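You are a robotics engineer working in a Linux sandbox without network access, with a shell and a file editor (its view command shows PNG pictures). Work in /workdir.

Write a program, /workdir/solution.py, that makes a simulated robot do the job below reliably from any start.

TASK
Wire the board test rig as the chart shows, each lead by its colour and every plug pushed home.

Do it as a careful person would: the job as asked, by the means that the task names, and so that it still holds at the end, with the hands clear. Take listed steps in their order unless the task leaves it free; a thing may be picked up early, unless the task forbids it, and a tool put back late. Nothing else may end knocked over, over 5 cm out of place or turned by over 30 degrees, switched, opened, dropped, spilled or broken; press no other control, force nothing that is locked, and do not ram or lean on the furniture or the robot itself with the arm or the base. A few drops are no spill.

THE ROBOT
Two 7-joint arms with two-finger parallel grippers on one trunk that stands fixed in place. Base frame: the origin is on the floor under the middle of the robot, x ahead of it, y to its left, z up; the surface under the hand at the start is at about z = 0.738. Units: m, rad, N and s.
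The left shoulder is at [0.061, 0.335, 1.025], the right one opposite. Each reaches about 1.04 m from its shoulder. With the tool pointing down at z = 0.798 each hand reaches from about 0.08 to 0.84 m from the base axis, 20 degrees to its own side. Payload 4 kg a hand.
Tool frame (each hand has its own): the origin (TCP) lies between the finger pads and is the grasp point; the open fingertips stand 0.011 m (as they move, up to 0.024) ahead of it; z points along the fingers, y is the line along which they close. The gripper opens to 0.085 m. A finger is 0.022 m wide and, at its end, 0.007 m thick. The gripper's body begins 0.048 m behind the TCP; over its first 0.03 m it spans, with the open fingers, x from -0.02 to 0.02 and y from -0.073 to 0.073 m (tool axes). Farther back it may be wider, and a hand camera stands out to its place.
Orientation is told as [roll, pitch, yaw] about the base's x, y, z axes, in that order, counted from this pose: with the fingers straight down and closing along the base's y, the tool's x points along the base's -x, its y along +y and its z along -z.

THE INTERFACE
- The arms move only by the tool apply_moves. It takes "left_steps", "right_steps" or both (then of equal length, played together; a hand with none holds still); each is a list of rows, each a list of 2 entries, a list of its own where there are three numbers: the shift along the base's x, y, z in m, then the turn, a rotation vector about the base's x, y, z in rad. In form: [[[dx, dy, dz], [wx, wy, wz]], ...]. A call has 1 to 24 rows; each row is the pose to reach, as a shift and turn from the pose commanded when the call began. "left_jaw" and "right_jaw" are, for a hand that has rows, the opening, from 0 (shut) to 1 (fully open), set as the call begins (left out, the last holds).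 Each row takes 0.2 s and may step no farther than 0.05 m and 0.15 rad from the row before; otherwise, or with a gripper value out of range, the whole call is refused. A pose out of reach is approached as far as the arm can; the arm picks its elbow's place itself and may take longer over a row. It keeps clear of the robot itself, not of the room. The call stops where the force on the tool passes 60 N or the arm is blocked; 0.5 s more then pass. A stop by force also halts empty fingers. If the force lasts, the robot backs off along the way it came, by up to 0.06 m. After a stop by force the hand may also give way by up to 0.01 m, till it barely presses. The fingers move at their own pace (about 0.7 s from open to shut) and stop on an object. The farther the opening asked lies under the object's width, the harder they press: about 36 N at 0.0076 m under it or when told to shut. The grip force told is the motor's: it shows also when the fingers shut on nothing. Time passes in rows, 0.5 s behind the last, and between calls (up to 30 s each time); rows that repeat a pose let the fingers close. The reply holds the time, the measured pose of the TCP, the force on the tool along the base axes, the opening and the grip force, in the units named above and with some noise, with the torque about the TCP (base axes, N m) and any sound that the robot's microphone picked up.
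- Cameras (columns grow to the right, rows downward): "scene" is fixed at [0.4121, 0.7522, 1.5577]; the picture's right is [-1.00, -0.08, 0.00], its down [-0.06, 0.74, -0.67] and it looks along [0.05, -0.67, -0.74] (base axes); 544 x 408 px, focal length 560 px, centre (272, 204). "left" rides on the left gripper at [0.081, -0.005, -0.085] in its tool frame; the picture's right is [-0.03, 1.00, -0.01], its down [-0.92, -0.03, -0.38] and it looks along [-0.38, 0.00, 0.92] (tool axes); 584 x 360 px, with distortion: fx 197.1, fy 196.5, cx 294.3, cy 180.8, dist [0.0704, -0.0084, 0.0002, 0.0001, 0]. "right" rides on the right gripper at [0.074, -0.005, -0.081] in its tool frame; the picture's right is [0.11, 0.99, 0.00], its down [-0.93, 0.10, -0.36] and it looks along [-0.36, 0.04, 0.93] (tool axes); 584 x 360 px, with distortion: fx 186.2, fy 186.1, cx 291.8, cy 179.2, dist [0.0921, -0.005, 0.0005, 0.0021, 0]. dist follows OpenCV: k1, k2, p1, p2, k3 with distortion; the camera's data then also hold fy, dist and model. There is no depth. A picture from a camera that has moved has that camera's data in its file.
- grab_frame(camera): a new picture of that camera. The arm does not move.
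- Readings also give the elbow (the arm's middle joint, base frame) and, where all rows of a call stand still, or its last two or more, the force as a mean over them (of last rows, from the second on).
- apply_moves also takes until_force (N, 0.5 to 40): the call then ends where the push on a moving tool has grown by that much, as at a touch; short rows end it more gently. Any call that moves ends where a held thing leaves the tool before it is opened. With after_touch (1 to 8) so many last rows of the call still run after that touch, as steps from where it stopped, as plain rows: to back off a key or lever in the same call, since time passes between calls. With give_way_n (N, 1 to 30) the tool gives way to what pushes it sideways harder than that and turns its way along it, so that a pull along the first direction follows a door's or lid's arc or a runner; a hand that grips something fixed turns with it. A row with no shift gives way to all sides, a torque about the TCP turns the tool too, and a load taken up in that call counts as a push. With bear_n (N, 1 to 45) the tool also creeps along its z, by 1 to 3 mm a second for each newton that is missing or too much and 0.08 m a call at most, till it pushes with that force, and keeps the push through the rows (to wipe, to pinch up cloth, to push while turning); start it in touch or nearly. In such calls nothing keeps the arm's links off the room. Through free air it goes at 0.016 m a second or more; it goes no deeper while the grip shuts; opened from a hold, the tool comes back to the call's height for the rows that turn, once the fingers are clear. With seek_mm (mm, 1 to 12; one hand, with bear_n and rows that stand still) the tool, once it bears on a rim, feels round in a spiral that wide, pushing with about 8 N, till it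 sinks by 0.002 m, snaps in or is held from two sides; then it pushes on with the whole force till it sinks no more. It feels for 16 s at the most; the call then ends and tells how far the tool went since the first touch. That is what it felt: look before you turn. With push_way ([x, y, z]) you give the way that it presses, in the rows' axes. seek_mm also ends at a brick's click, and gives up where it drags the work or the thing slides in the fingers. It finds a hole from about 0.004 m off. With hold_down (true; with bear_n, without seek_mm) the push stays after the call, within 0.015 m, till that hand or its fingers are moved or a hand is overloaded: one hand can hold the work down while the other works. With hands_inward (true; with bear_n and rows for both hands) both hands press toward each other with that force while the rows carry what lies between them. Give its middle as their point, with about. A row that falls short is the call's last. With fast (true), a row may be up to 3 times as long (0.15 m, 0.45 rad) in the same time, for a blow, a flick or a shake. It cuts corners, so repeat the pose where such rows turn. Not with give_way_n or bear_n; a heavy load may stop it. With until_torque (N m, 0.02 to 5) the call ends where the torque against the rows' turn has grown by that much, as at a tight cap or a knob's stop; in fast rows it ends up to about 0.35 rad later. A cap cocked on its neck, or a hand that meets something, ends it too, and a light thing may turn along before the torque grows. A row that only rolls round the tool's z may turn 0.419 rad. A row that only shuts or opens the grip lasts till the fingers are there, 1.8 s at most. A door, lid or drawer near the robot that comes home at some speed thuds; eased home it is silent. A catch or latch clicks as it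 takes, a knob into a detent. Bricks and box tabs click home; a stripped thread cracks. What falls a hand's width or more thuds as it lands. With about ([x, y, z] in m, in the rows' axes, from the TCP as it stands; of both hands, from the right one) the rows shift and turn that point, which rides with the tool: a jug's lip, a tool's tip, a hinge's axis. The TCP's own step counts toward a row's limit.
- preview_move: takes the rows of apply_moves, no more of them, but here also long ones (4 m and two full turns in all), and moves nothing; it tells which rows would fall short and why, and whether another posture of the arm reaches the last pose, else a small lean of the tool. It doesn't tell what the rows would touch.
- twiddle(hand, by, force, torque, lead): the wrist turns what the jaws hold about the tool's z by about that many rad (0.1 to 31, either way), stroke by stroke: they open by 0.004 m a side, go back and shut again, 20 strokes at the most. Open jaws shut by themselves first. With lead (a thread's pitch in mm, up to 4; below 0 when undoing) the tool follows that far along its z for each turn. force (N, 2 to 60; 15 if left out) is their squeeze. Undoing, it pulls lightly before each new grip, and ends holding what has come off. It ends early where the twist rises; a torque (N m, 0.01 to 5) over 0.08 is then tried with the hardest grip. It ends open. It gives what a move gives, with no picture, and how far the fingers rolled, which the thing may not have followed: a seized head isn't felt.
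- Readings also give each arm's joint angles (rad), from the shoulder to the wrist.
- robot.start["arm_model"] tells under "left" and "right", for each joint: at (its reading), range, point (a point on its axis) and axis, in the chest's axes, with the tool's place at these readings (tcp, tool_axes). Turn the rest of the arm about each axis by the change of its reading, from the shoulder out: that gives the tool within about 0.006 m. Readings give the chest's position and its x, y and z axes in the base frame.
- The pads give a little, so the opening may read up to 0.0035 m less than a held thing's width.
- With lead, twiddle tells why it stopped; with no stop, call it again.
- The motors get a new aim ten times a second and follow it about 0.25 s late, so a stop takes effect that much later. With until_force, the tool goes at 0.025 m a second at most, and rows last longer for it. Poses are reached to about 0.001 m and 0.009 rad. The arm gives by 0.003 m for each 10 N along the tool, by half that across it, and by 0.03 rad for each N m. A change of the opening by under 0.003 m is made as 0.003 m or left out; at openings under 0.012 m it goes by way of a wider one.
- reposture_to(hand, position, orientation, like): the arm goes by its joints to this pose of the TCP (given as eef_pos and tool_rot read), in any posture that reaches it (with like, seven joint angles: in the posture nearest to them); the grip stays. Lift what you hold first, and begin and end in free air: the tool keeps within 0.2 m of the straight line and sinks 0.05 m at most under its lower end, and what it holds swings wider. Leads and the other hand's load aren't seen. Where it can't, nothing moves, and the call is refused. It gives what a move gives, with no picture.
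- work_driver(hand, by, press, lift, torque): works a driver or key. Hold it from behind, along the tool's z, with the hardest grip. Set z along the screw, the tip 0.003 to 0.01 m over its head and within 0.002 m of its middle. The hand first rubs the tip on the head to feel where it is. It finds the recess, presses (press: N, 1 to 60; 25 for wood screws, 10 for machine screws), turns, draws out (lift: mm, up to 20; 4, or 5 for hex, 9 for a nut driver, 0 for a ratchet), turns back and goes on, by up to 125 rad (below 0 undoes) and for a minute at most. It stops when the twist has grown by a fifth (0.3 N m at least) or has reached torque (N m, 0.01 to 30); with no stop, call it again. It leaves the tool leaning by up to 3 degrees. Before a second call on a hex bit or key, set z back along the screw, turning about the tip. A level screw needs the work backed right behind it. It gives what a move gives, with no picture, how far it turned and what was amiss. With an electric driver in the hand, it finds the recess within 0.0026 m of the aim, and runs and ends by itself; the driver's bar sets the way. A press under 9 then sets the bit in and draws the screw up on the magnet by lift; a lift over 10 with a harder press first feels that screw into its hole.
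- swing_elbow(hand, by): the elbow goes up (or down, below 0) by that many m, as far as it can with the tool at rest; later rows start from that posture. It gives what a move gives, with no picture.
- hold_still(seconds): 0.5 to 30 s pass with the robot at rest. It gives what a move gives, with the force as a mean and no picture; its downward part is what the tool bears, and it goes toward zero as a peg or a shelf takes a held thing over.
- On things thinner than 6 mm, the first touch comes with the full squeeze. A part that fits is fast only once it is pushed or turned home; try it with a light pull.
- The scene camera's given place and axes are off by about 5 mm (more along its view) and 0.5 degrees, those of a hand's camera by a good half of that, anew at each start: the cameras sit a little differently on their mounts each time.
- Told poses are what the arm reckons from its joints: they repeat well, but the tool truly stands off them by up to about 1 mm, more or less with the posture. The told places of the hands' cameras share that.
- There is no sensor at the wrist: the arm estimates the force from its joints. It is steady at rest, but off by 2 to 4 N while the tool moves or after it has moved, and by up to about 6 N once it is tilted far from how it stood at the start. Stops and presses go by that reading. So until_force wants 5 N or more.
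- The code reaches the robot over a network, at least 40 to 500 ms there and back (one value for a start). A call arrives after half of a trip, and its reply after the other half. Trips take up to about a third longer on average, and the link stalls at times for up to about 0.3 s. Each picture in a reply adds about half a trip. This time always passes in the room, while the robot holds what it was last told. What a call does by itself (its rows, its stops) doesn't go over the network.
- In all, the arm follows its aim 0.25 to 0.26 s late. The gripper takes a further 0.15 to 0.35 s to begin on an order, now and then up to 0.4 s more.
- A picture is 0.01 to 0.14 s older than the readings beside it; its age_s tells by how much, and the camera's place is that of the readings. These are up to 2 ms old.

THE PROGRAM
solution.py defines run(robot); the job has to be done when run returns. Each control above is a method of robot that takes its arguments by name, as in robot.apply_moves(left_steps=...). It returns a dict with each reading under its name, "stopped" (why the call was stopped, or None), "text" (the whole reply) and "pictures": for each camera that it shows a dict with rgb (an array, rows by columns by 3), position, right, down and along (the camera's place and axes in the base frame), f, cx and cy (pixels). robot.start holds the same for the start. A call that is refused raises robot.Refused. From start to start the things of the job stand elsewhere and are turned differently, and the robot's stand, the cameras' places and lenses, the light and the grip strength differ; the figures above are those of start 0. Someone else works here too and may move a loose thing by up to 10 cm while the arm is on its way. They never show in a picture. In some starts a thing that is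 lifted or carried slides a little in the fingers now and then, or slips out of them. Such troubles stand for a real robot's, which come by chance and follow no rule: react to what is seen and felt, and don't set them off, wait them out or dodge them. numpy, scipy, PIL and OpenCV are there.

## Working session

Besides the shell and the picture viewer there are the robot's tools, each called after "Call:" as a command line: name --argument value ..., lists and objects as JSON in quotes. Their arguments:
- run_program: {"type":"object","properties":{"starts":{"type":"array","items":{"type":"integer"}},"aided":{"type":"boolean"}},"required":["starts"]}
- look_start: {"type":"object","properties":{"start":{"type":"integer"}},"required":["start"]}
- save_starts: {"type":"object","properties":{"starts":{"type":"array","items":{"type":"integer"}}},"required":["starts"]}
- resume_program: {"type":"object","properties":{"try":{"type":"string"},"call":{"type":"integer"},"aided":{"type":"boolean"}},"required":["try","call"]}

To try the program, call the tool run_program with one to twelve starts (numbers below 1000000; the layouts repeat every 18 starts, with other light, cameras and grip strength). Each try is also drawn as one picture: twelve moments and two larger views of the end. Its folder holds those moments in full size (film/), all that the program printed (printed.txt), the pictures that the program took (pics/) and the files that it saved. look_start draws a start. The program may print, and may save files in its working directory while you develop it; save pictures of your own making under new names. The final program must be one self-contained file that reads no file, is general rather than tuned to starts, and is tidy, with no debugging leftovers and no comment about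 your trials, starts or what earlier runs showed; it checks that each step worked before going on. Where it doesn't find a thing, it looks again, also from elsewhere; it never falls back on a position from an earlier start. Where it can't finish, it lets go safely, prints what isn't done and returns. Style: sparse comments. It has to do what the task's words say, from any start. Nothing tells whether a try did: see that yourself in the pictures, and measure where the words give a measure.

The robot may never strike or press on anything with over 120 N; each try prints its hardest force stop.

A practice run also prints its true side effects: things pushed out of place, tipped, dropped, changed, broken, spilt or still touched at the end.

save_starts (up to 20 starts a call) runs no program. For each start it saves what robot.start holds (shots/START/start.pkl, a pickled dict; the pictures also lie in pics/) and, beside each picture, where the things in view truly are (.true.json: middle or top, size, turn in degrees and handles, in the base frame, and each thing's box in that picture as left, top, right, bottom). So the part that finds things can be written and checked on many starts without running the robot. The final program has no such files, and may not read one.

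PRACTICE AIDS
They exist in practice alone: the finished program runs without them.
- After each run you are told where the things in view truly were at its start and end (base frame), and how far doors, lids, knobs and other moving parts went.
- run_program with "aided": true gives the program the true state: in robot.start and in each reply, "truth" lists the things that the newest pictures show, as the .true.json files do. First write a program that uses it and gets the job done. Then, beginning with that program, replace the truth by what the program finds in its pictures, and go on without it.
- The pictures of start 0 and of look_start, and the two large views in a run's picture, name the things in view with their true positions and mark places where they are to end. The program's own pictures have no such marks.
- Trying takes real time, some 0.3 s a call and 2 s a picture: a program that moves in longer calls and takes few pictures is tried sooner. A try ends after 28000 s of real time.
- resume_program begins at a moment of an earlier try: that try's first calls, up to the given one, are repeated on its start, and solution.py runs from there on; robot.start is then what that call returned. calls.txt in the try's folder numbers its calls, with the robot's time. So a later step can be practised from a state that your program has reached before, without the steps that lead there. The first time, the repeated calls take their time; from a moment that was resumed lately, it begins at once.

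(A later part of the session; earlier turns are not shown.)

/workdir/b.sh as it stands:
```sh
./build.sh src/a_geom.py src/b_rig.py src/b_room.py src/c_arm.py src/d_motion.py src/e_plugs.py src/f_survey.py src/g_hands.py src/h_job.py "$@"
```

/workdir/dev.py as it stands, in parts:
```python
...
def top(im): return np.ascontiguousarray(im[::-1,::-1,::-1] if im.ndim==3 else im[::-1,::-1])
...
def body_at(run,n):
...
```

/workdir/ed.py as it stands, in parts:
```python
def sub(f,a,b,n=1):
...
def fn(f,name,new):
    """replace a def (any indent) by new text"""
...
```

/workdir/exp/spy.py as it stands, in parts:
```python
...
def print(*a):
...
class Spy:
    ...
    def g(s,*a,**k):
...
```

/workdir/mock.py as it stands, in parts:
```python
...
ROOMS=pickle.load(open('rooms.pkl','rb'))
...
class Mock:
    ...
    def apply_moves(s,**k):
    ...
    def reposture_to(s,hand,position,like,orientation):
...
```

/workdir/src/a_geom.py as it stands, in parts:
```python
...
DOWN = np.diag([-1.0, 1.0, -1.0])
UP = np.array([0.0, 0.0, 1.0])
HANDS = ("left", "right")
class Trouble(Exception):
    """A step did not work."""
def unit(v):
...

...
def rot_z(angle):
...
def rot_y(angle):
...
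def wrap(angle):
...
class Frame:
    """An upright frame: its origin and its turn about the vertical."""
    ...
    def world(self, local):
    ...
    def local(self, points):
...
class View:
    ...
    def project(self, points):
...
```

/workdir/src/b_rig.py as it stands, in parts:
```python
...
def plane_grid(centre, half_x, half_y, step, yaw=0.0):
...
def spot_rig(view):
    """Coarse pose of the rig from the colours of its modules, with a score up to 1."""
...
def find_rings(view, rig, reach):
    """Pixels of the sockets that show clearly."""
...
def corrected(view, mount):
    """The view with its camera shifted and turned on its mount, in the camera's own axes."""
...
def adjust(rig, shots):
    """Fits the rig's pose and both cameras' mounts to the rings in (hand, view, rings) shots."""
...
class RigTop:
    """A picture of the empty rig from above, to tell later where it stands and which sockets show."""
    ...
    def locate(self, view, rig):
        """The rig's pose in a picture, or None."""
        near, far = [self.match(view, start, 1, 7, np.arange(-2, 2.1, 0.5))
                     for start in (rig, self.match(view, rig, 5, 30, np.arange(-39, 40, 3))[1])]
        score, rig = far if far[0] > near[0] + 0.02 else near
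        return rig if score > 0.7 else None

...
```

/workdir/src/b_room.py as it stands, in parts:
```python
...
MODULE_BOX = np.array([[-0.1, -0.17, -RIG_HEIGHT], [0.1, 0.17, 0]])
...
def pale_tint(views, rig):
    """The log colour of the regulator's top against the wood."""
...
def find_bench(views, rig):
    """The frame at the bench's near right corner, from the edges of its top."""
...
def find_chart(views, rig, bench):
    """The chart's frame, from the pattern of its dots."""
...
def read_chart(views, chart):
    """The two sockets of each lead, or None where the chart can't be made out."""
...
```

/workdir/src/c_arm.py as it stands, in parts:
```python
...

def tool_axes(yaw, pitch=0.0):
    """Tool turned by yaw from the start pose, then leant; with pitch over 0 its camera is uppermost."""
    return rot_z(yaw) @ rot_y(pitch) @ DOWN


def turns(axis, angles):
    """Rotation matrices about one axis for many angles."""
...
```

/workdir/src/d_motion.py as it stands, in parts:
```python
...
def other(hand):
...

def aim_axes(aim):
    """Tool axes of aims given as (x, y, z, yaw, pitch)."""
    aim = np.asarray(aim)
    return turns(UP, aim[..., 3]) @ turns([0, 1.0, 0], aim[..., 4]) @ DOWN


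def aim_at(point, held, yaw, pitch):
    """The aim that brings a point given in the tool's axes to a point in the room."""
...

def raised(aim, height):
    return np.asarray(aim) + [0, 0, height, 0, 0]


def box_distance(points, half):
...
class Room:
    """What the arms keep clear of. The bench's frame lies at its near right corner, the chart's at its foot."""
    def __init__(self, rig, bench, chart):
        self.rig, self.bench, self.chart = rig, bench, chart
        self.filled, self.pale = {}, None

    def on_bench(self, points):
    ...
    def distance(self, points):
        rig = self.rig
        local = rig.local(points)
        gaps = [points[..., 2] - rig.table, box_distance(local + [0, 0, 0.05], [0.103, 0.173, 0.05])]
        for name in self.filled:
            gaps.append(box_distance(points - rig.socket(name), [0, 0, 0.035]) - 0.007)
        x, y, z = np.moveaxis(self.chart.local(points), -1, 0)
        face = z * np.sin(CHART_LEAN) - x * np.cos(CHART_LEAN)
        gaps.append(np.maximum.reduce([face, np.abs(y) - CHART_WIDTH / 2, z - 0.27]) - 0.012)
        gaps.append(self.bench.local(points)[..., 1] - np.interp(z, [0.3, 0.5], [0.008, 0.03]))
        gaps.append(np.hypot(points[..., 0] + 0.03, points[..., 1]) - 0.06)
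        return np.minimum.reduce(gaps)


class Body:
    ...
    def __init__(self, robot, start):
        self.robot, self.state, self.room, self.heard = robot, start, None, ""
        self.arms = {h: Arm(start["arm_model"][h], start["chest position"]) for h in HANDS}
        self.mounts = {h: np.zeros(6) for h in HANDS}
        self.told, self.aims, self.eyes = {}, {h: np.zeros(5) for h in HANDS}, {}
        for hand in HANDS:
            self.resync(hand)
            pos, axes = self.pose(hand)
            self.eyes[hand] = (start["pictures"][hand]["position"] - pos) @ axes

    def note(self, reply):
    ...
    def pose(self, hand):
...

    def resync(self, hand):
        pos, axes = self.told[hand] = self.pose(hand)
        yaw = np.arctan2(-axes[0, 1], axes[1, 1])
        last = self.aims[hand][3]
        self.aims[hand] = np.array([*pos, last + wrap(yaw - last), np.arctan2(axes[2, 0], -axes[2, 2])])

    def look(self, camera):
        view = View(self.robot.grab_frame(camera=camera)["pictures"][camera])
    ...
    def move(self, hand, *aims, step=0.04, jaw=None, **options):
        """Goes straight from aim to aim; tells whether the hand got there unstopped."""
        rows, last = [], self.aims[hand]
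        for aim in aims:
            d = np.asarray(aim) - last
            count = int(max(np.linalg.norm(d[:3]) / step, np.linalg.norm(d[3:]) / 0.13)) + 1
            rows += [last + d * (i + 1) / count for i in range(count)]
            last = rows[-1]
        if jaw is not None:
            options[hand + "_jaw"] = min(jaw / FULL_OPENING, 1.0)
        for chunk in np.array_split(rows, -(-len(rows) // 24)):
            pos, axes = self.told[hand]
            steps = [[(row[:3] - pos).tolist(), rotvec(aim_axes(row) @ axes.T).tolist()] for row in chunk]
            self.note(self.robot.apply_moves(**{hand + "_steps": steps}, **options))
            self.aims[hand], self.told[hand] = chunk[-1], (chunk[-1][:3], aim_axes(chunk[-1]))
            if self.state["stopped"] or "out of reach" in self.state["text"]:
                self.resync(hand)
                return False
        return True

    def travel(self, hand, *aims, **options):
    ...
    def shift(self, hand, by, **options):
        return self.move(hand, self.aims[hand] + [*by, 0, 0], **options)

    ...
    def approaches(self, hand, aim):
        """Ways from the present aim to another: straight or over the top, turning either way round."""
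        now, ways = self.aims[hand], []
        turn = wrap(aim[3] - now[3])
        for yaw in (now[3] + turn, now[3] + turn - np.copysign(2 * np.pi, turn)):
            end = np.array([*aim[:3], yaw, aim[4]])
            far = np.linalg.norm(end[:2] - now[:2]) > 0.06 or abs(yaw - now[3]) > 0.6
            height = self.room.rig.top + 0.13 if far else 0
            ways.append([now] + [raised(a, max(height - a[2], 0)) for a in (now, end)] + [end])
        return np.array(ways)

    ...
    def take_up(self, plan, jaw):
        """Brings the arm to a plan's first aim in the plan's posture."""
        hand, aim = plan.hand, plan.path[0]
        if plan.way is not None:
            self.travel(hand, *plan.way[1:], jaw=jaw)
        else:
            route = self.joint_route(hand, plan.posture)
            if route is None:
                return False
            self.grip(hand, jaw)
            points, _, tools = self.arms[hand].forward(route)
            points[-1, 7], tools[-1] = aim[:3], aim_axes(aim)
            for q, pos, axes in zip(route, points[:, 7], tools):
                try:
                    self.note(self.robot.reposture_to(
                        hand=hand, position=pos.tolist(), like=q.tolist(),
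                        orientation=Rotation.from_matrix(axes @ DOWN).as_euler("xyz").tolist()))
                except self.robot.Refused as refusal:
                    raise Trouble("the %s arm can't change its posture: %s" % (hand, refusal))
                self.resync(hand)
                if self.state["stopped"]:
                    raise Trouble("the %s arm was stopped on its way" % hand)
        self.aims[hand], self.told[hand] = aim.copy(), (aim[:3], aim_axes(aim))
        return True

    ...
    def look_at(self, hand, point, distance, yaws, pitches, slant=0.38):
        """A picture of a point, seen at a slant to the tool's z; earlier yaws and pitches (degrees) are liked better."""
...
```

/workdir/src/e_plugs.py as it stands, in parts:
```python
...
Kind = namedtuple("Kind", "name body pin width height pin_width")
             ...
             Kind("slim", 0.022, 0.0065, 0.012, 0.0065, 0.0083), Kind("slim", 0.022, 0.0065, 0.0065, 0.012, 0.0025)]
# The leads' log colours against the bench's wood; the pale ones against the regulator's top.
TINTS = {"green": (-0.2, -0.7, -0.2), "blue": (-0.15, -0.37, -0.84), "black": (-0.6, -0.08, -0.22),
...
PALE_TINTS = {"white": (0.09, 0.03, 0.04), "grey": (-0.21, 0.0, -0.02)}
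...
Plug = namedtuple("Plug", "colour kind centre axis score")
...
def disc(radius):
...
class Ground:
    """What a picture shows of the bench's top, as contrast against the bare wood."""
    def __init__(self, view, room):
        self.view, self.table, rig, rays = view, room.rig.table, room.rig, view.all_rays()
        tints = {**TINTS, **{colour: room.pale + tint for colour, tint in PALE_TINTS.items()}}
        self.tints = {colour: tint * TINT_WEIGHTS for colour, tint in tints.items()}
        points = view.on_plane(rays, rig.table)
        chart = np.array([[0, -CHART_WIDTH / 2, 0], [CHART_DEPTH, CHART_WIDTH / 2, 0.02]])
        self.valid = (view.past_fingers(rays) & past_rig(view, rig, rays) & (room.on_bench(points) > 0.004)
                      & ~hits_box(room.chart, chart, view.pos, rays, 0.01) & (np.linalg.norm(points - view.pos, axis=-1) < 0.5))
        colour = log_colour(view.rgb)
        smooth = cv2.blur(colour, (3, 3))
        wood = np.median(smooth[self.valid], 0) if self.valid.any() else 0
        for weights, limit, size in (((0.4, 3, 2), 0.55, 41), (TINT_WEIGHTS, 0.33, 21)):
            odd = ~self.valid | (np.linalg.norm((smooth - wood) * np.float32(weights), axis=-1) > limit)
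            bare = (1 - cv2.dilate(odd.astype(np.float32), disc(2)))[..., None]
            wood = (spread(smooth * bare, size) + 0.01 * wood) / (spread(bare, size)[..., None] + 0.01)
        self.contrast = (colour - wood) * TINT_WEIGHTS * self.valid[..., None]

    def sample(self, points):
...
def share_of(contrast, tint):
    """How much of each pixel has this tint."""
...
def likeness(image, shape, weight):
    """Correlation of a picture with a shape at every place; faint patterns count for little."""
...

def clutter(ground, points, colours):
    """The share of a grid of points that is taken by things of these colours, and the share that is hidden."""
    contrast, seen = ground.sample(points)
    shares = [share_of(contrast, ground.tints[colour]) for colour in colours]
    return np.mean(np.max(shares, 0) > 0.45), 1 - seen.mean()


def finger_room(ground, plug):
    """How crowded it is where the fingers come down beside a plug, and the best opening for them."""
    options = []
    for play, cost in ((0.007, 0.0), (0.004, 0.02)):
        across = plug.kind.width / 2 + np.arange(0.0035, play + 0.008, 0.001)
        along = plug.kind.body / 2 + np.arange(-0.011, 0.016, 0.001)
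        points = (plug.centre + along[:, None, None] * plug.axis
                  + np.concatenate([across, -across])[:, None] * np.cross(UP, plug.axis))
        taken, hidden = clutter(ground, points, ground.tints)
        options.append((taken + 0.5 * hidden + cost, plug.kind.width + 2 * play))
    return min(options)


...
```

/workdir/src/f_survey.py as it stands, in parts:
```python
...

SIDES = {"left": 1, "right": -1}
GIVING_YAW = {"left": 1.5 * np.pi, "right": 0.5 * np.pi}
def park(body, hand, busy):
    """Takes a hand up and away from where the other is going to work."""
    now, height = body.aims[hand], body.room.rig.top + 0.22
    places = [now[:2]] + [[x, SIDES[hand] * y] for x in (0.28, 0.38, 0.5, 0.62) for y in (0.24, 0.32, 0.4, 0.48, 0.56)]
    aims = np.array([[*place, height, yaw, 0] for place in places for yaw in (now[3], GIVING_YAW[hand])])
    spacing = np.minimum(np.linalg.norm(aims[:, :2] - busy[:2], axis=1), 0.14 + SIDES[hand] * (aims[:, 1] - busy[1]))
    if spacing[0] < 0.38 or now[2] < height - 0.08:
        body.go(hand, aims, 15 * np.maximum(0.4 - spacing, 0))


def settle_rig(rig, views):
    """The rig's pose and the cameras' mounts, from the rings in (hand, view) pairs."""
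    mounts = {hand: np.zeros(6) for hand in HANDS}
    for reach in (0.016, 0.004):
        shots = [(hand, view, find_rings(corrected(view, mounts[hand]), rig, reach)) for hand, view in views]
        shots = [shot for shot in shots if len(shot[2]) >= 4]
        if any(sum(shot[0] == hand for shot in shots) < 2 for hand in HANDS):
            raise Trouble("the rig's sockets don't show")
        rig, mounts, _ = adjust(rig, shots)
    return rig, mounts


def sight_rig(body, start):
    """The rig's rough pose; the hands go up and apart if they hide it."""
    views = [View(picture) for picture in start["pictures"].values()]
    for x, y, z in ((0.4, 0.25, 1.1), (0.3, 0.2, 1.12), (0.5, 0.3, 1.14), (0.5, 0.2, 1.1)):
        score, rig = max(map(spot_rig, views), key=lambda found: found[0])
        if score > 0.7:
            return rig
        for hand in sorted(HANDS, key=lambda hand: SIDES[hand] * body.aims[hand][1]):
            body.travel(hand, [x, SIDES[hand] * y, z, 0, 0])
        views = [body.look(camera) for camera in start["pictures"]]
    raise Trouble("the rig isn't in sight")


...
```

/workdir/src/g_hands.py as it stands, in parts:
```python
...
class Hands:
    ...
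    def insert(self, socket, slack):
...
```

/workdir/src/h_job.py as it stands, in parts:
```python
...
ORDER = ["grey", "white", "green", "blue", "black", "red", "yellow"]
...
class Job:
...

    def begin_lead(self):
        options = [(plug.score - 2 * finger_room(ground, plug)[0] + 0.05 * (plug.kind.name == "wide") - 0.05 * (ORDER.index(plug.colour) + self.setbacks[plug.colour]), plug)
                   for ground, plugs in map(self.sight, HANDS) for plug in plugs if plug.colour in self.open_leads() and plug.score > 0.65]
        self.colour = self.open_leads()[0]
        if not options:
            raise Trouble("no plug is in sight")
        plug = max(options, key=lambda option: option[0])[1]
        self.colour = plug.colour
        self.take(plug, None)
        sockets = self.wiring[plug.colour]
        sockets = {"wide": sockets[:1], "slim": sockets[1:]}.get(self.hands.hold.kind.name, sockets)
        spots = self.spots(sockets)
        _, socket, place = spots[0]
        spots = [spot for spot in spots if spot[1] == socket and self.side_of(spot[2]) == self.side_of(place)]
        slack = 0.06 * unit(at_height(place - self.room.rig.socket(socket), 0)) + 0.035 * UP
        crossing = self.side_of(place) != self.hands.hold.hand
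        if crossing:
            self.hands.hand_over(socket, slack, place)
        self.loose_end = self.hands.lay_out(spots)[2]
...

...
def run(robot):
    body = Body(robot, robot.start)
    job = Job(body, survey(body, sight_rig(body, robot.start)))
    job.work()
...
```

View /workdir/tmp/a.png

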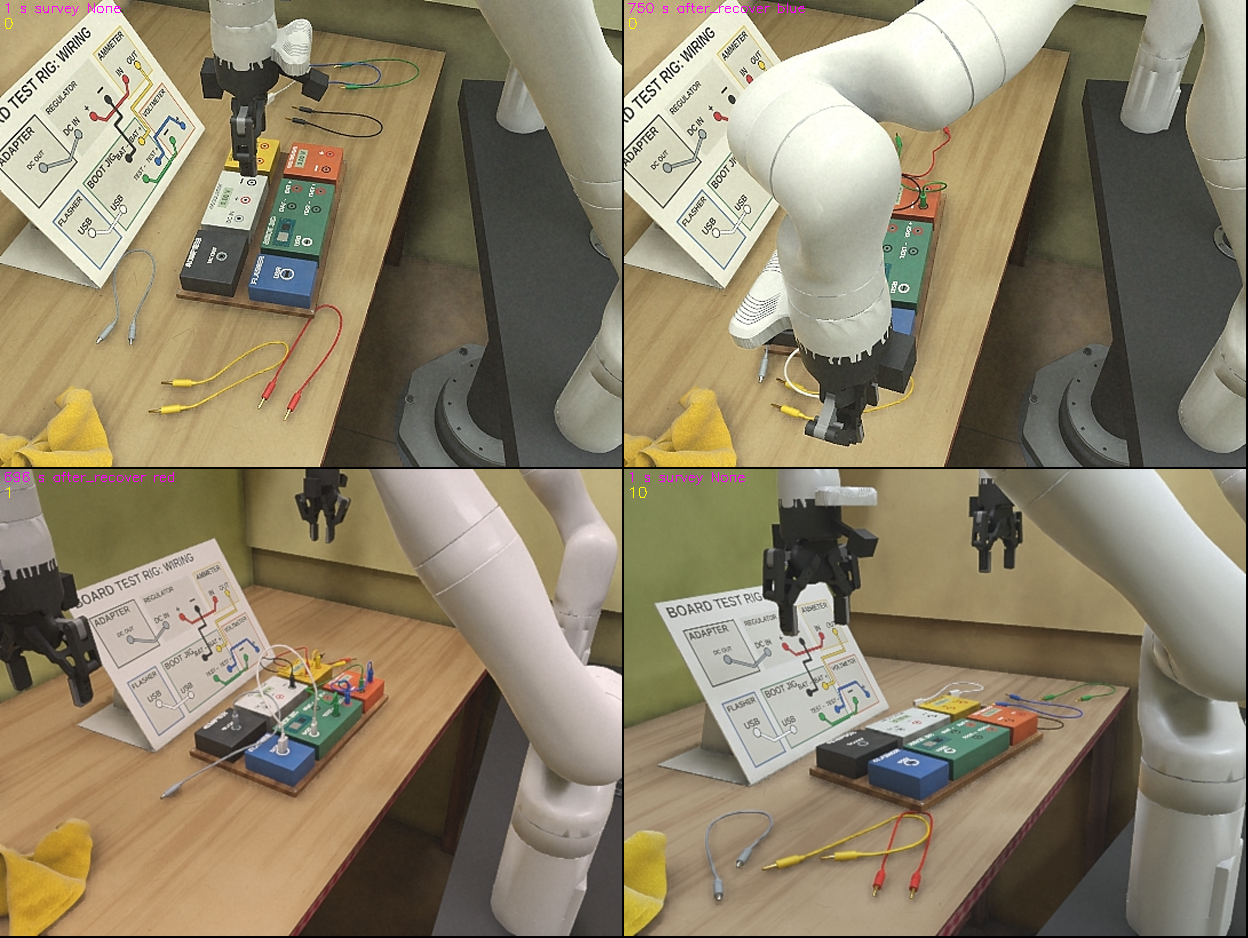

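```bash
cd /workdir && mkdir -p old && cp -r src old/src_w5 && cat > tmp/e.py <<'EOF'
from ed import *
sub('c','''def tool_axes(yaw, pitch=0.0):
    """Tool turned by yaw from the start pose, then leant; with pitch over 0 its camera is uppermost."""
    return rot_z(yaw) @ rot_y(pitch) @ DOWN


''','')
fn('d','aim_axes','''
def aim_axes(aim):
    """Tool axes of aims given as (x, y, z, yaw, pitch, roll); with pitch over 0 the camera is uppermost."""
    aim = np.asarray(aim)
    turn = Rotation.from_euler("ZXY", aim.reshape(-1, 6)[:, [3, 5, 4]])
    return turn.as_matrix().reshape(aim.shape[:-1] + (3, 3)) @ DOWN
''')
fn('d','aim_at','''
def aim_at(point, held, yaw, pitch=0.0, roll=0.0):
    """The aim that brings a point given in the tool's axes to a point in the room."""
    aim = np.array([*point, yaw, pitch, roll])
    return shifted(aim, -aim_axes(aim) @ held)


def shifted(aim, by):
    return np.asarray(aim) + [*by, 0, 0, 0]
''')
fn('d','raised','''
def raised(aim, height):
    return shifted(aim, height * UP)
''')
sub('d','{h: np.zeros(5) for h in HANDS}','{h: np.zeros(6) for h in HANDS}')
fn('d','resync','''
    def resync(self, hand):
        pos, axes = self.told[hand] = self.pose(hand)
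        yaw, roll, pitch = Rotation.from_matrix(axes @ DOWN).as_euler("ZXY")
        last = self.aims[hand][3]
        self.aims[hand] = np.array([*pos, last + wrap(yaw - last), pitch, roll])
''')
fn('d','note','''
    def call(self, control, **arguments):
        try:
            self.state = getattr(self.robot, control)(**arguments)
        except self.robot.Refused as refusal:
            raise Trouble("a move was refused: %s" % refusal)
        self.heard += str(self.state.get("heard") or "")
''')
sub('d','self.note(self.robot.apply_moves(**{hand + "_steps": steps}, **options))','self.call("apply_moves", **{hand + "_steps": steps}, **options)')
sub('d','''                try:
                    self.note(self.robot.reposture_to(
                        hand=hand, position=pos.tolist(), like=q.tolist(),
                        orientation=Rotation.from_matrix(axes @ DOWN).as_euler("xyz").tolist()))
                except self.robot.Refused as refusal:
                    raise Trouble("the %s arm can't change its posture: %s" % (hand, refusal))
''','''                self.call("reposture_to", hand=hand, position=pos.tolist(), like=q.tolist(),
                          orientation=Rotation.from_matrix(axes @ DOWN).as_euler("xyz").tolist())
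''')
sub('d','self.aims[hand] + [*by, 0, 0], **options','shifted(self.aims[hand], by), **options')
sub('d','end = np.array([*aim[:3], yaw, aim[4]])','end = np.array([*aim[:3], yaw, *aim[4:]])')
sub('d','''        self.filled, self.pale = {}, None
''','''        self.filled, self.pale, self.rig_top = {}, None, None

    def follow_rig(self, view):
        """Takes the rig's pose from a picture if it has been moved; tells the pose that the picture shows, if any."""
        seen = self.rig_top.locate(view, self.rig)
        if seen and np.linalg.norm(seen.world(MODULE_BOX) - self.rig.world(MODULE_BOX), axis=1).max() > 0.005:
            self.rig = seen
        return seen
''')
sub('d','''        gaps.append(self.bench.local(points)[..., 1] - np.interp(z, [0.3, 0.5], [0.008, 0.03]))
''','''        x, y, z = np.moveaxis(self.bench.local(points), -1, 0)
        gaps.append(y - np.interp(z, [0.3, 0.5], [0.008, 0.03]))
        gaps.append(np.maximum.reduce([STORED[0] - x, STORED[1] - y, z - STORED[2]]))
''')
sub('d','''GIVE = ''','''STORED = (0.53, 0.98, 0.45)  # from where on, and how high, instruments fill the bench's far left corner
GIVE = ''')
sub('src/b_rig.py','return rig if score > 0.7 else None','return rig if score > 0.62 else None')
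sub('f','[*place, height, yaw, 0] for','[*place, height, yaw, 0, 0] for')
sub('f','z, 0, 0])','z, 0, 0, 0])')
EOF
PYTHONPATH=. python3 tmp/e.py; cat t7.py; python3 - <<'EOF'
import sys; sys.path.insert(0,'/workdir')
from mock import *
for k in range(18):
    rig,bench=ROOMS[k]
    print(k,rig.centre.round(3),round(np.degrees(rig.yaw)),'bench',round(np.degrees(bench.yaw)),bench.local(rig.centre)[:2].round(2),'flasher from right shoulder %.2f'%np.linalg.norm((rig.world([-.025,.137,0])-[.061,-.335,0])[:2]))
EOF
```

```text
from dev import *
import warnings; ims=[]
for s in (0,1,3,9,11):
    room,V,d=load('023_start%d'%s); rig=room.rig; S=[v for v in V if v.tag=='survey' and v.camera!='scene']
    S=[corrected(v,d['mounts'][v.camera]) for v in S[2:-1] if np.linalg.norm(v.pos-rig.centre)<0.33][:8]
    T=RigTop(S,rig); ims.append(top((np.exp(T.image[...,0]+4.8)*T.known).clip(0,255).astype(np.uint8))); out=[]
    for v in V:
        if v.tag=='insert':
            t=time.time(); r=T.locate(v,rig); t=time.time()-t; name=min(SOCKETS,key=lambda n:np.linalg.norm((rig.socket(n)-v.tool[0])[:2]))
            if r is None: out.append('%d None'%v.n); continue
            ring,sc=find_ring(v,r,name,0.006)
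            out.append('%d s%.2f d%s y%.1f ring%s %.2f bare%.2f/%.2f'%(v.n,T.match(v,r,1,3,[0])[0],((r.socket(name)-rig.socket(name))[:2]*1000).round(1),np.degrees(r.yaw-rig.yaw),((ring-r.socket(name))[:2]*1000).round(1),sc,T.bareness(v,r,name),max([T.bareness(v,r,n) for n in v.filled],default=0)))
    print(s,len(S),round(t,1),'; '.join(out))
grid(ims,5)
0 [0.535 0.001 0.788] -7 bench -13 [0.2  0.63] flasher from right shoulder 0.67
1 [0.502 0.06  0.788] -7 bench -7 [0.23 0.6 ] flasher from right shoulder 0.69
2 [0.586 0.044 0.788] -1 bench 8 [0.26 0.63] flasher from right shoulder 0.72
3 [0.628 0.024 0.788] -5 bench -11 [0.28 0.61] flasher from right shoulder 0.74
4 [0.491 0.097 0.788] 17 bench -4 [0.23 0.66] flasher from right shoulder 0.67
5 [0.515 0.068 0.788] 9 bench 7 [0.24 0.6 ] flasher from right shoulder 0.67
6 [0.468 0.035 0.788] -15 bench 2 [0.23 0.6 ] flasher from right shoulder 0.66
7 [0.462 0.15  0.788] -15 bench 7 [0.22 0.64] flasher from right shoulder 0.75
8 [ 0.583 -0.114  0.788] -9 bench -11 [0.22 0.58] flasher from right shoulder 0.63
9 [ 0.51  -0.07   0.788] -37 bench -14 [0.22 0.6 ] flasher from right shoulder 0.64
10 [0.511 0.085 0.788] -1 bench 7 [0.24 0.57] flasher from right shoulder 0.70
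11 [0.457 0.054 0.788] -21 bench -7 [0.2  0.65] flasher from right shoulder 0.67
12 [0.471 0.009 0.788] -17 bench -7 [0.22 0.62] flasher from right shoulder 0.64
13 [0.523 0.1   0.788] 1 bench 0 [0.25 0.59] flasher from right shoulder 0.72
14 [0.599 0.111 0.788] -9 bench 9 [0.25 0.61] flasher from right shoulder 0.79
15 [ 0.571 -0.014  0.788] 5 bench -12 [0.25 0.62] flasher from right shoulder 0.66
16 [0.584 0.059 0.788] 21 bench 13 [0.23 0.62] flasher from right shoulder 0.68
17 [0.439 0.112 0.788] 3 bench -3 [0.22 0.65] flasher from right shoulder 0.68
```

```bash
cd /workdir && cat > tmp/e.py <<'EOF'
from ed import *
sub('e','''        for weights, limit, size in (((0.4''','''        coloured = self.valid & (np.linalg.norm((smooth - wood) * [0, 3, 2], axis=-1) > 0.6)
        radius = round(0.016 * view.f[0] / (view.pos[2] - rig.table))
        self.valid &= cv2.dilate(cv2.erode(coloured.astype(np.uint8), disc(radius)), disc(radius + 5)) == 0
        for weights, limit, size in (((0.4''')
sub('e','''# The leads' log''','''CORD = Kind("cord", 0.0, 0.0, 0.0034, 0.0034, 0.0)
# The leads' log''')
open('src/e_plugs.py','a').write('''

def find_cords(ground, colour):
    """Places where this colour's cord lies by itself, clearest first."""
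    grid = plane_grid(np.array([*ground.view.pos[:2], ground.table + CORD.height / 2]), 0.25, 0.25, 0.001)
    contrast, seen = ground.sample(grid)
    share, strength = share_of(contrast, ground.tints[colour]), np.linalg.norm(contrast, axis=-1) + ~seen
    turns_tried, scores = np.radians(np.arange(0, 180, 7.5)), []
    for turn in turns_tried:
        along, across = np.abs(plane_grid(0, 0.025, 0.025, 0.001) @ rot_z(turn)).astype(np.float32).transpose(2, 0, 1)[:2]
        weight = np.float32((along < 0.018) & (across < 0.014))
        beside = weight * (across > 0.005)
        scores.append(likeness(share, np.exp(-(across / 0.0025) ** 2), weight) - cv2.filter2D(strength, -1, beside / beside.sum()))
    best, turn = np.max(scores, 0), turns_tried[np.argmax(scores, 0)]
    found = [Plug(colour, CORD, grid[i, j], rot_z(turn[i, j])[:, 0], best[i, j])
             for i, j in np.argwhere((best == cv2.dilate(best, disc(8))) & (best > 0.45))]
    return sorted(found, key=lambda cord: -cord.score)
''')
EOF
PYTHONPATH=. python3 tmp/e.py; cat > t10.py <<'EOF'
from dev import *
ims=[]
for s,i in ((0,0),(0,1),(1,0),(9,1),(11,0),(3,1)):
    b,V,d=body_at('023_start%d'%s,30); v=[v for v in V if v.tag=='begin_lead'][i]; g=Ground(v,b.room); t=time.time()
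    im=cv2.resize(top((v.rgb*(0.5+0.5*g.valid[...,None])).astype(np.uint8)),None,fx=1.3,fy=1.3)
    for c in ORDER:
        C=find_cords(g,c)
        for p in C[:12]:
            f=lambda p:tuple((([583,359]-v.project(p)+0.5)*1.3-0.5).round().astype(int))
            n=np.cross(UP,p.axis)*0.008; cv2.line(im,f(p.centre-n),f(p.centre+n),(255,0,255)); cv2.putText(im,'%s%.0f'%({'grey':'e','black':'k'}.get(c,c[0]),p.score*100),f(p.centre+n),0,0.33,(255,255,255))
    print(time.time()-t); ims.append(im)
grid(ims,2)
EOF
python3 t10.py
```

```text
8.972249031066895
9.002177000045776
8.777715682983398
8.656786918640137
8.741877317428589
9.073649883270264
```

View /workdir/tmp/a.png

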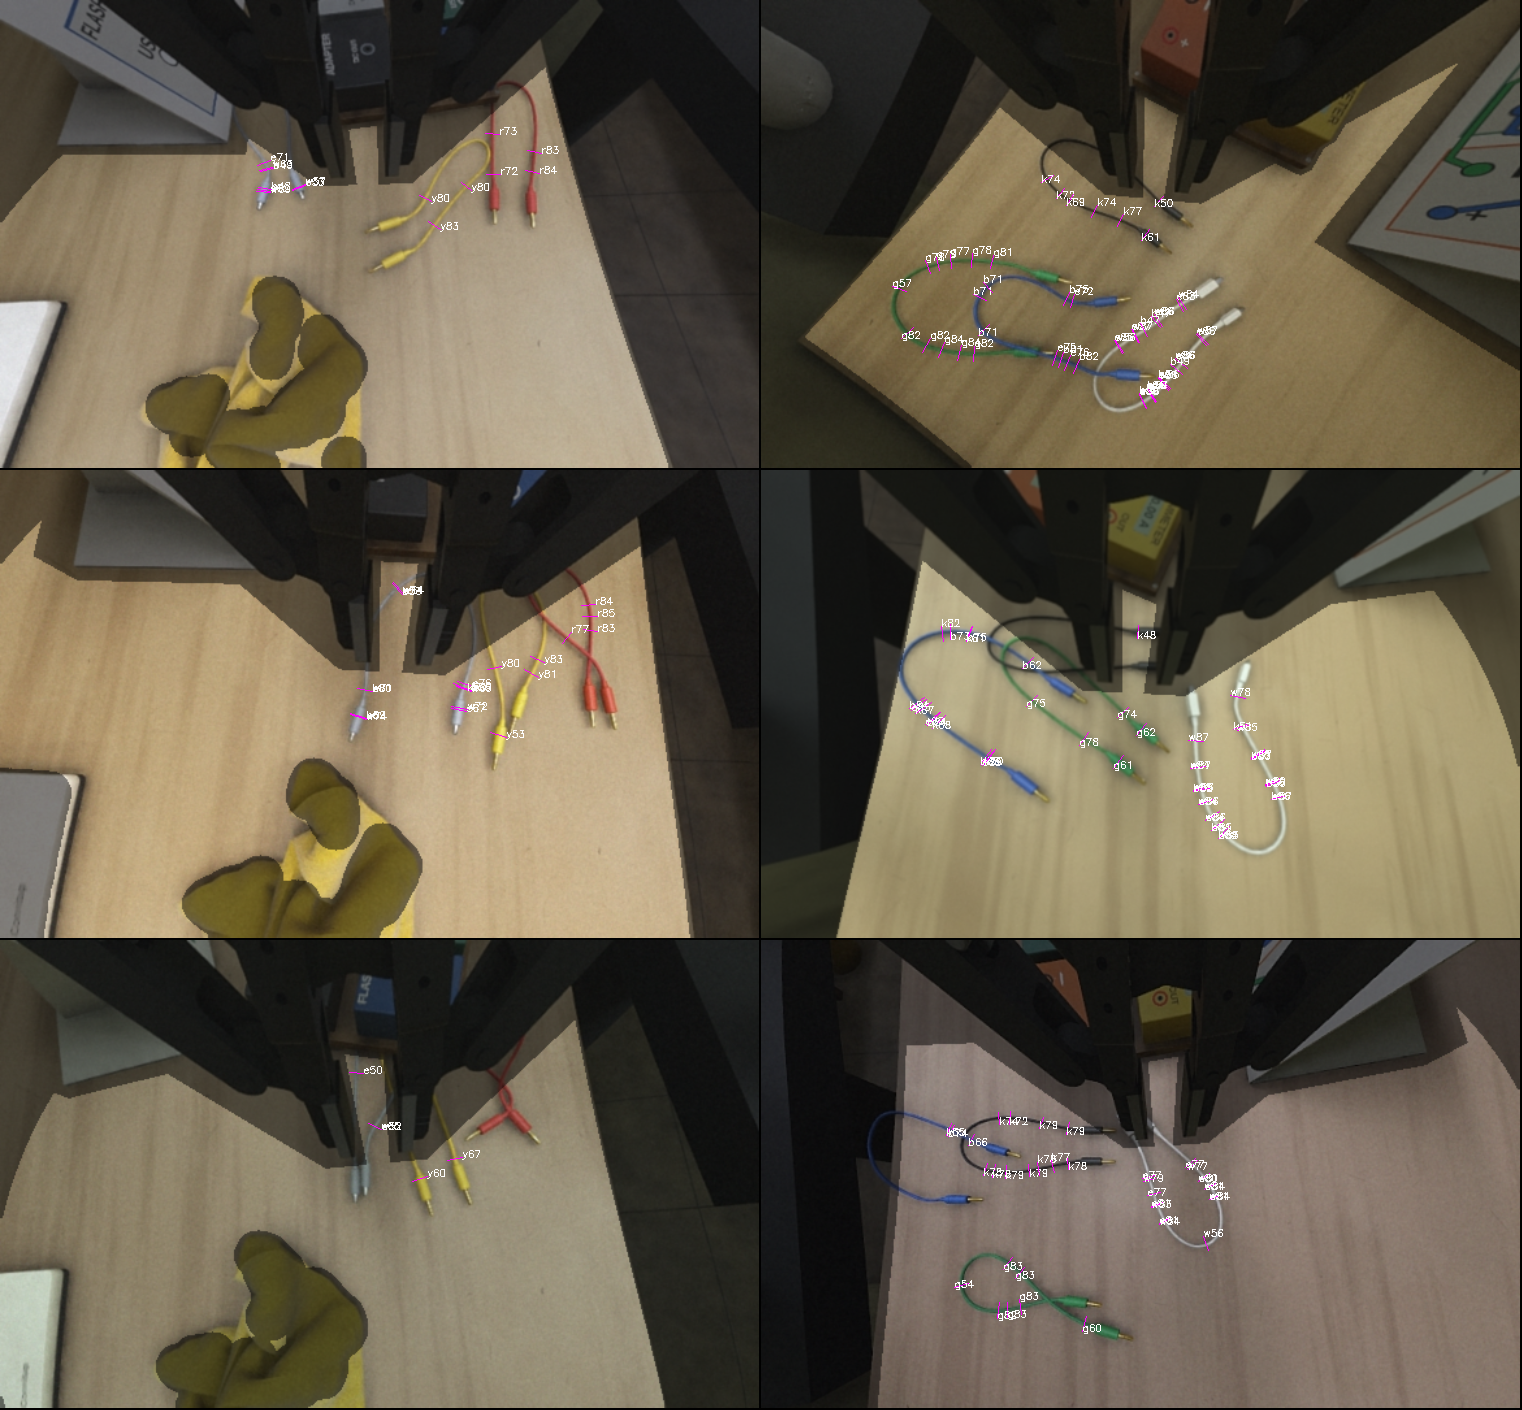

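```bash
cd /workdir && cat > tmp/e.py <<'EOF'
from ed import *
fn('e','find_cords','''
def find_cords(ground, colour):
    """Places where a cord of this hue lies by itself."""
    grid = plane_grid(np.array([*ground.view.pos[:2], ground.table + CORD.height / 2]), 0.25, 0.25, 0.001)
    contrast, seen = ground.sample(grid)
    share, strength = share_of(contrast, ground.tints[colour]), np.linalg.norm(contrast, axis=-1) + ~seen
    turns_tried, scores = np.radians(np.arange(0, 180, 7.5)), []
    for turn in turns_tried:
        along, across, _ = np.abs(plane_grid(0, 0.025, 0.025, 0.001) @ rot_z(turn)).astype(np.float32).transpose(2, 0, 1)
        weight = np.float32((along < 0.018) & (across < 0.014))
        beside = weight * (across > 0.004)
        scores.append(likeness(share, np.exp(-(across / 0.0025) ** 2), weight) - cv2.filter2D(strength, -1, beside / beside.sum()))
    best, turn, found = np.max(scores, 0), turns_tried[np.argmax(scores, 0)], []
    for i, j in np.argwhere((best == cv2.dilate(best, disc(8))) & (best > 0.55)):
        axis = rot_z(turn[i, j])[:, 0]
        tint = ground.sample(grid[i, j] + np.linspace(-0.015, 0.015, 20)[:, None, None] * axis)[0].mean((0, 1))
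        hue = max(ground.tints, key=lambda name: tint @ unit(ground.tints[name]))
        if hue == colour or {hue, colour} <= set(PALE_TINTS):
            found.append(Plug(colour, CORD, grid[i, j], axis, best[i, j]))
    return found
''')
sub('e','disc(radius + 5)','disc(2 * radius)')
fn('e','clutter','''
def clutter(ground, points, colours):
    """Which points of a grid are taken by things of these colours, and which are hidden."""
    contrast, seen = ground.sample(points)
    return np.max([share_of(contrast, ground.tints[colour]) for colour in colours], 0) > 0.45, ~seen
''')
sub('e','taken + 0.5 * hidden + cost','taken.mean() + 0.5 * hidden.mean() + cost')
fn('f','settle_rig','''
def settle_rig(rig, views):
    """The rig's pose and the cameras' mounts from the rings in (hand, view) pairs, and the views that show them."""
    guesses = [rig] + [guess for score, guess in (spot_rig(view) for _, view in views[2::3]) if score > 0.6]
    rig = max(guesses, key=lambda guess: sum(len(find_rings(view, guess, 0.016)) for _, view in views[1::2]))
    mounts = {hand: np.zeros(6) for hand in HANDS}
    for reach in (0.016, 0.004):
        shots = [(hand, view, find_rings(corrected(view, mounts[hand]), rig, reach)) for hand, view in views]
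        shots = [shot for shot in shots if len(shot[2]) >= 4]
        if any(sum(shot[0] == hand for shot in shots) < 2 for hand in HANDS):
            raise Trouble("the rig's sockets don't show")
        rig, mounts, _ = adjust(rig, shots)
    return rig, mounts, [corrected(view, mounts[hand]) for hand, view, _ in shots]
''')
fn('f','sight_rig','''
def sight_rig(body):
    """The rig's rough pose; the hands go up and apart if they hide it."""
    for x, y, z in ((0.4, 0.25, 1.1), (0.3, 0.2, 1.12), (0.5, 0.3, 1.14), (0.5, 0.2, 1.1)):
        score, rig = max((spot_rig(body.look(camera)) for camera in CAMERAS), key=lambda found: found[0])
        if score > 0.7:
            return rig
        for hand in sorted(HANDS, key=lambda hand: SIDES[hand] * body.aims[hand][1]):
            body.travel(hand, [x, SIDES[hand] * y, z, body.aims[hand][3], 0, 0])
    raise Trouble("the rig isn't in sight")
''')
fn('f','survey','''
def measure_room(body, rig):
    """Measures rig and bench, and calibrates the hands' cameras on the rig."""
    body.mounts = {hand: np.zeros(6) for hand in HANDS}
    wall = min(-0.48, body.state["right_elbow"][1] - 0.12, body.aims["right"][1] - 0.13)
    room = body.room = Room(rig, Frame(0, wall, rig.table, 0), Frame(*rig.centre[:2] + [0.13, 0], rig.table, 0))
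    views, around = [], [body.look(camera) for camera in CAMERAS]
    for hand in sorted(HANDS, key=lambda hand: abs(body.aims[hand][1] - rig.centre[1])):
        park(body, other(hand), rig.centre)
        around.append(body.look(other(hand)))
        for distance, yaws, pitches in ((0.25, [0, 20, 40], [-25, -10]), (0.22, [85, 60, 110], [15, 0, -15]),
                                        (0.2, [175, 150, 200], [25, 35]), (0.32, [175, 150, 200], [35, 45])):
            try:
                views.append((hand, body.look_at(hand, rig.centre, distance, yaws, pitches)))
            except Trouble as trouble:
                print("Skipping a view of the rig: %s." % trouble)
    room.rig, body.mounts, clear = settle_rig(rig, views)
    room.pale, room.rig_top = pale_tint(clear, room.rig), RigTop(clear, room.rig)
    room.bench = find_bench(around + [view for _, view in views[3::4]], room.rig)


def consult_chart(body):
    room, views = body.room, []
    hand = min(HANDS, key=lambda hand: abs(body.aims[hand][1] - room.rig.centre[1]))
    for offset, distance in (((0.15, -0.05, -0.03), 0.27), ((0.18, -0.08, 0.03), 0.3), ((0.1, 0, -0.03), 0.3),
                             ((0.2, 0.02, 0.06), 0.3), ((0.08, -0.12, -0.03), 0.25)):
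        views.append(body.look_at(hand, room.rig.centre + room.bench.axes @ offset, distance, [180, 160, 200], [60, 50]))
        chart = find_chart(views, room.rig, room.bench)
        wiring = read_chart(views, chart)
        if wiring:
            room.chart = chart
            return wiring
    raise Trouble("the chart can't be read")


def survey(body):
    """Gets to know the room; tells the two sockets of each lead."""
    for _ in range(3):
        try:
            measure_room(body, sight_rig(body))
            return consult_chart(body)
        except Trouble as trouble:
            print("Looking again, as %s." % trouble)
    return None
''')
sub('f','SIDES = {','CAMERAS = ("scene", *HANDS)\nSIDES = {')
EOF
PYTHONPATH=. python3 tmp/e.py; grep -n "until_force" -r runs/024_start9/calls.txt | head -3 | cut -c1-300; grep -h "stopped" runs/024_start*/log.txt runs/024_start*/printed.txt 2>/dev/null | head -5 | cut -c1-250; grep -h "push_home'" runs/023_start1/log.txt | head -8 | cut -c1-330
```

```text
65 115s   [] left [0.529  0.3477 1.1062] F [-0.2  0.6  0.5] w 0.0  heard: thud, thud stopped in row 3 (left hand): the held thing left the tool; the commanded pose is now the measured one
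50 111s   [] left [0.7019 0.0764 0.9167] F [ 0.9 -1.3 -6.4] w 0.0095  stopped in row 4 (left hand): the arm was blocked; the commanded pose is now the measured one
56 123s PRINT grey [ 0.0134  0.2951 -0.045 ] 1,2,0 -0,1,2 0,3,3 -1,2,0 0,1,0 1,-1,-9 0,-2,-9 1,-1,-6 stopped in row 4 (left hand): the arm was blocked; the commanded pose is now the measured one
56 grey [ 0.0134  0.2951 -0.045 ] 1,2,0 -0,1,2 0,3,3 -1,2,0 0,1,0 1,-1,-9 0,-2,-9 1,-1,-6 stopped in row 4 (left hand): the arm was blocked; the commanded pose is now the measured one
58 133s   ['push_home'] right [0.564  0.1775 0.8272] F [-1.7 -0.9  1.6] w 0.0096 {'bear_n': 35, 'seek_mm': 4} the right tool went since the first touch: [-0.0005, -0.0015, -0.0087] heard: snap stopped in row 4 (right hand): it sank and bears again, or is held from two sides; the commanded pose is now the measured one
164 306s   ['push_home'] left [0.4636 0.2154 0.8273] F [1.1 0.8 1.1] w 0.0088 {'bear_n': 35, 'seek_mm': 4} the left tool went since the first touch: [0.0013, 0.0021, -0.0064] heard: snap stopped in row 4 (left hand): it sank and bears again, or is held from two sides; the commanded pose is now the measured one
192 370s   ['push_home'] right [0.435  0.1456 0.8261] F [-0.4  1.5 -0.8] w 0.0068 {'bear_n': 35, 'seek_mm': 4} the right tool went since the first touch: [-0.0004, 0.0002, -0.006] heard: snap stopped in row 4 (right hand): it sank and bears again, or is held from two sides; the commanded pose is now the measured one
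246 474s   ['push_home'] left [ 0.4065 -0.0693  0.8275] F [-1.5  1.8 -0.4] w 0.0096 {'bear_n': 35, 'seek_mm': 4} the left tool went since the first touch: [0.0, -0.0001, -0.011] heard: snap stopped in row 4 (left hand): it sank and bears again, or is held from two sides; the commanded pose is now the measured one
272 526s   ['push_home'] left [0.4149 0.0261 0.8389] F [-0.7  1.9 -0.2] w 0.01 {'bear_n': 35, 'seek_mm': 4} the left tool went since the first touch: [-0.0041, -0.0036, -0.0052] stopped in row 4 (left hand): it sank and bears again, or is held from two sides; the commanded pose is now the measured one
273 528s   ['push_home'] left [0.4151 0.0269 0.8358] F [-6.2  5.3 37.2] w 0.01 {'bear_n': 45}
274 529s   ['push_home'] left [0.415  0.0269 0.8356] F [ 0.5  0.4 14.6] w 0.01 
275 540s   ['push_home'] left [0.4203 0.029  0.8166] F [-0.7  2.5  1.7] w 0.01 {'bear_n': 45, 'seek_mm': 7} the left tool went since the first touch: [0.0054, 0.0022, -0.019] heard: snap stopped in row 4 (left hand): it sank and bears again, or is held from two sides; the commanded pose is now the measured one
```

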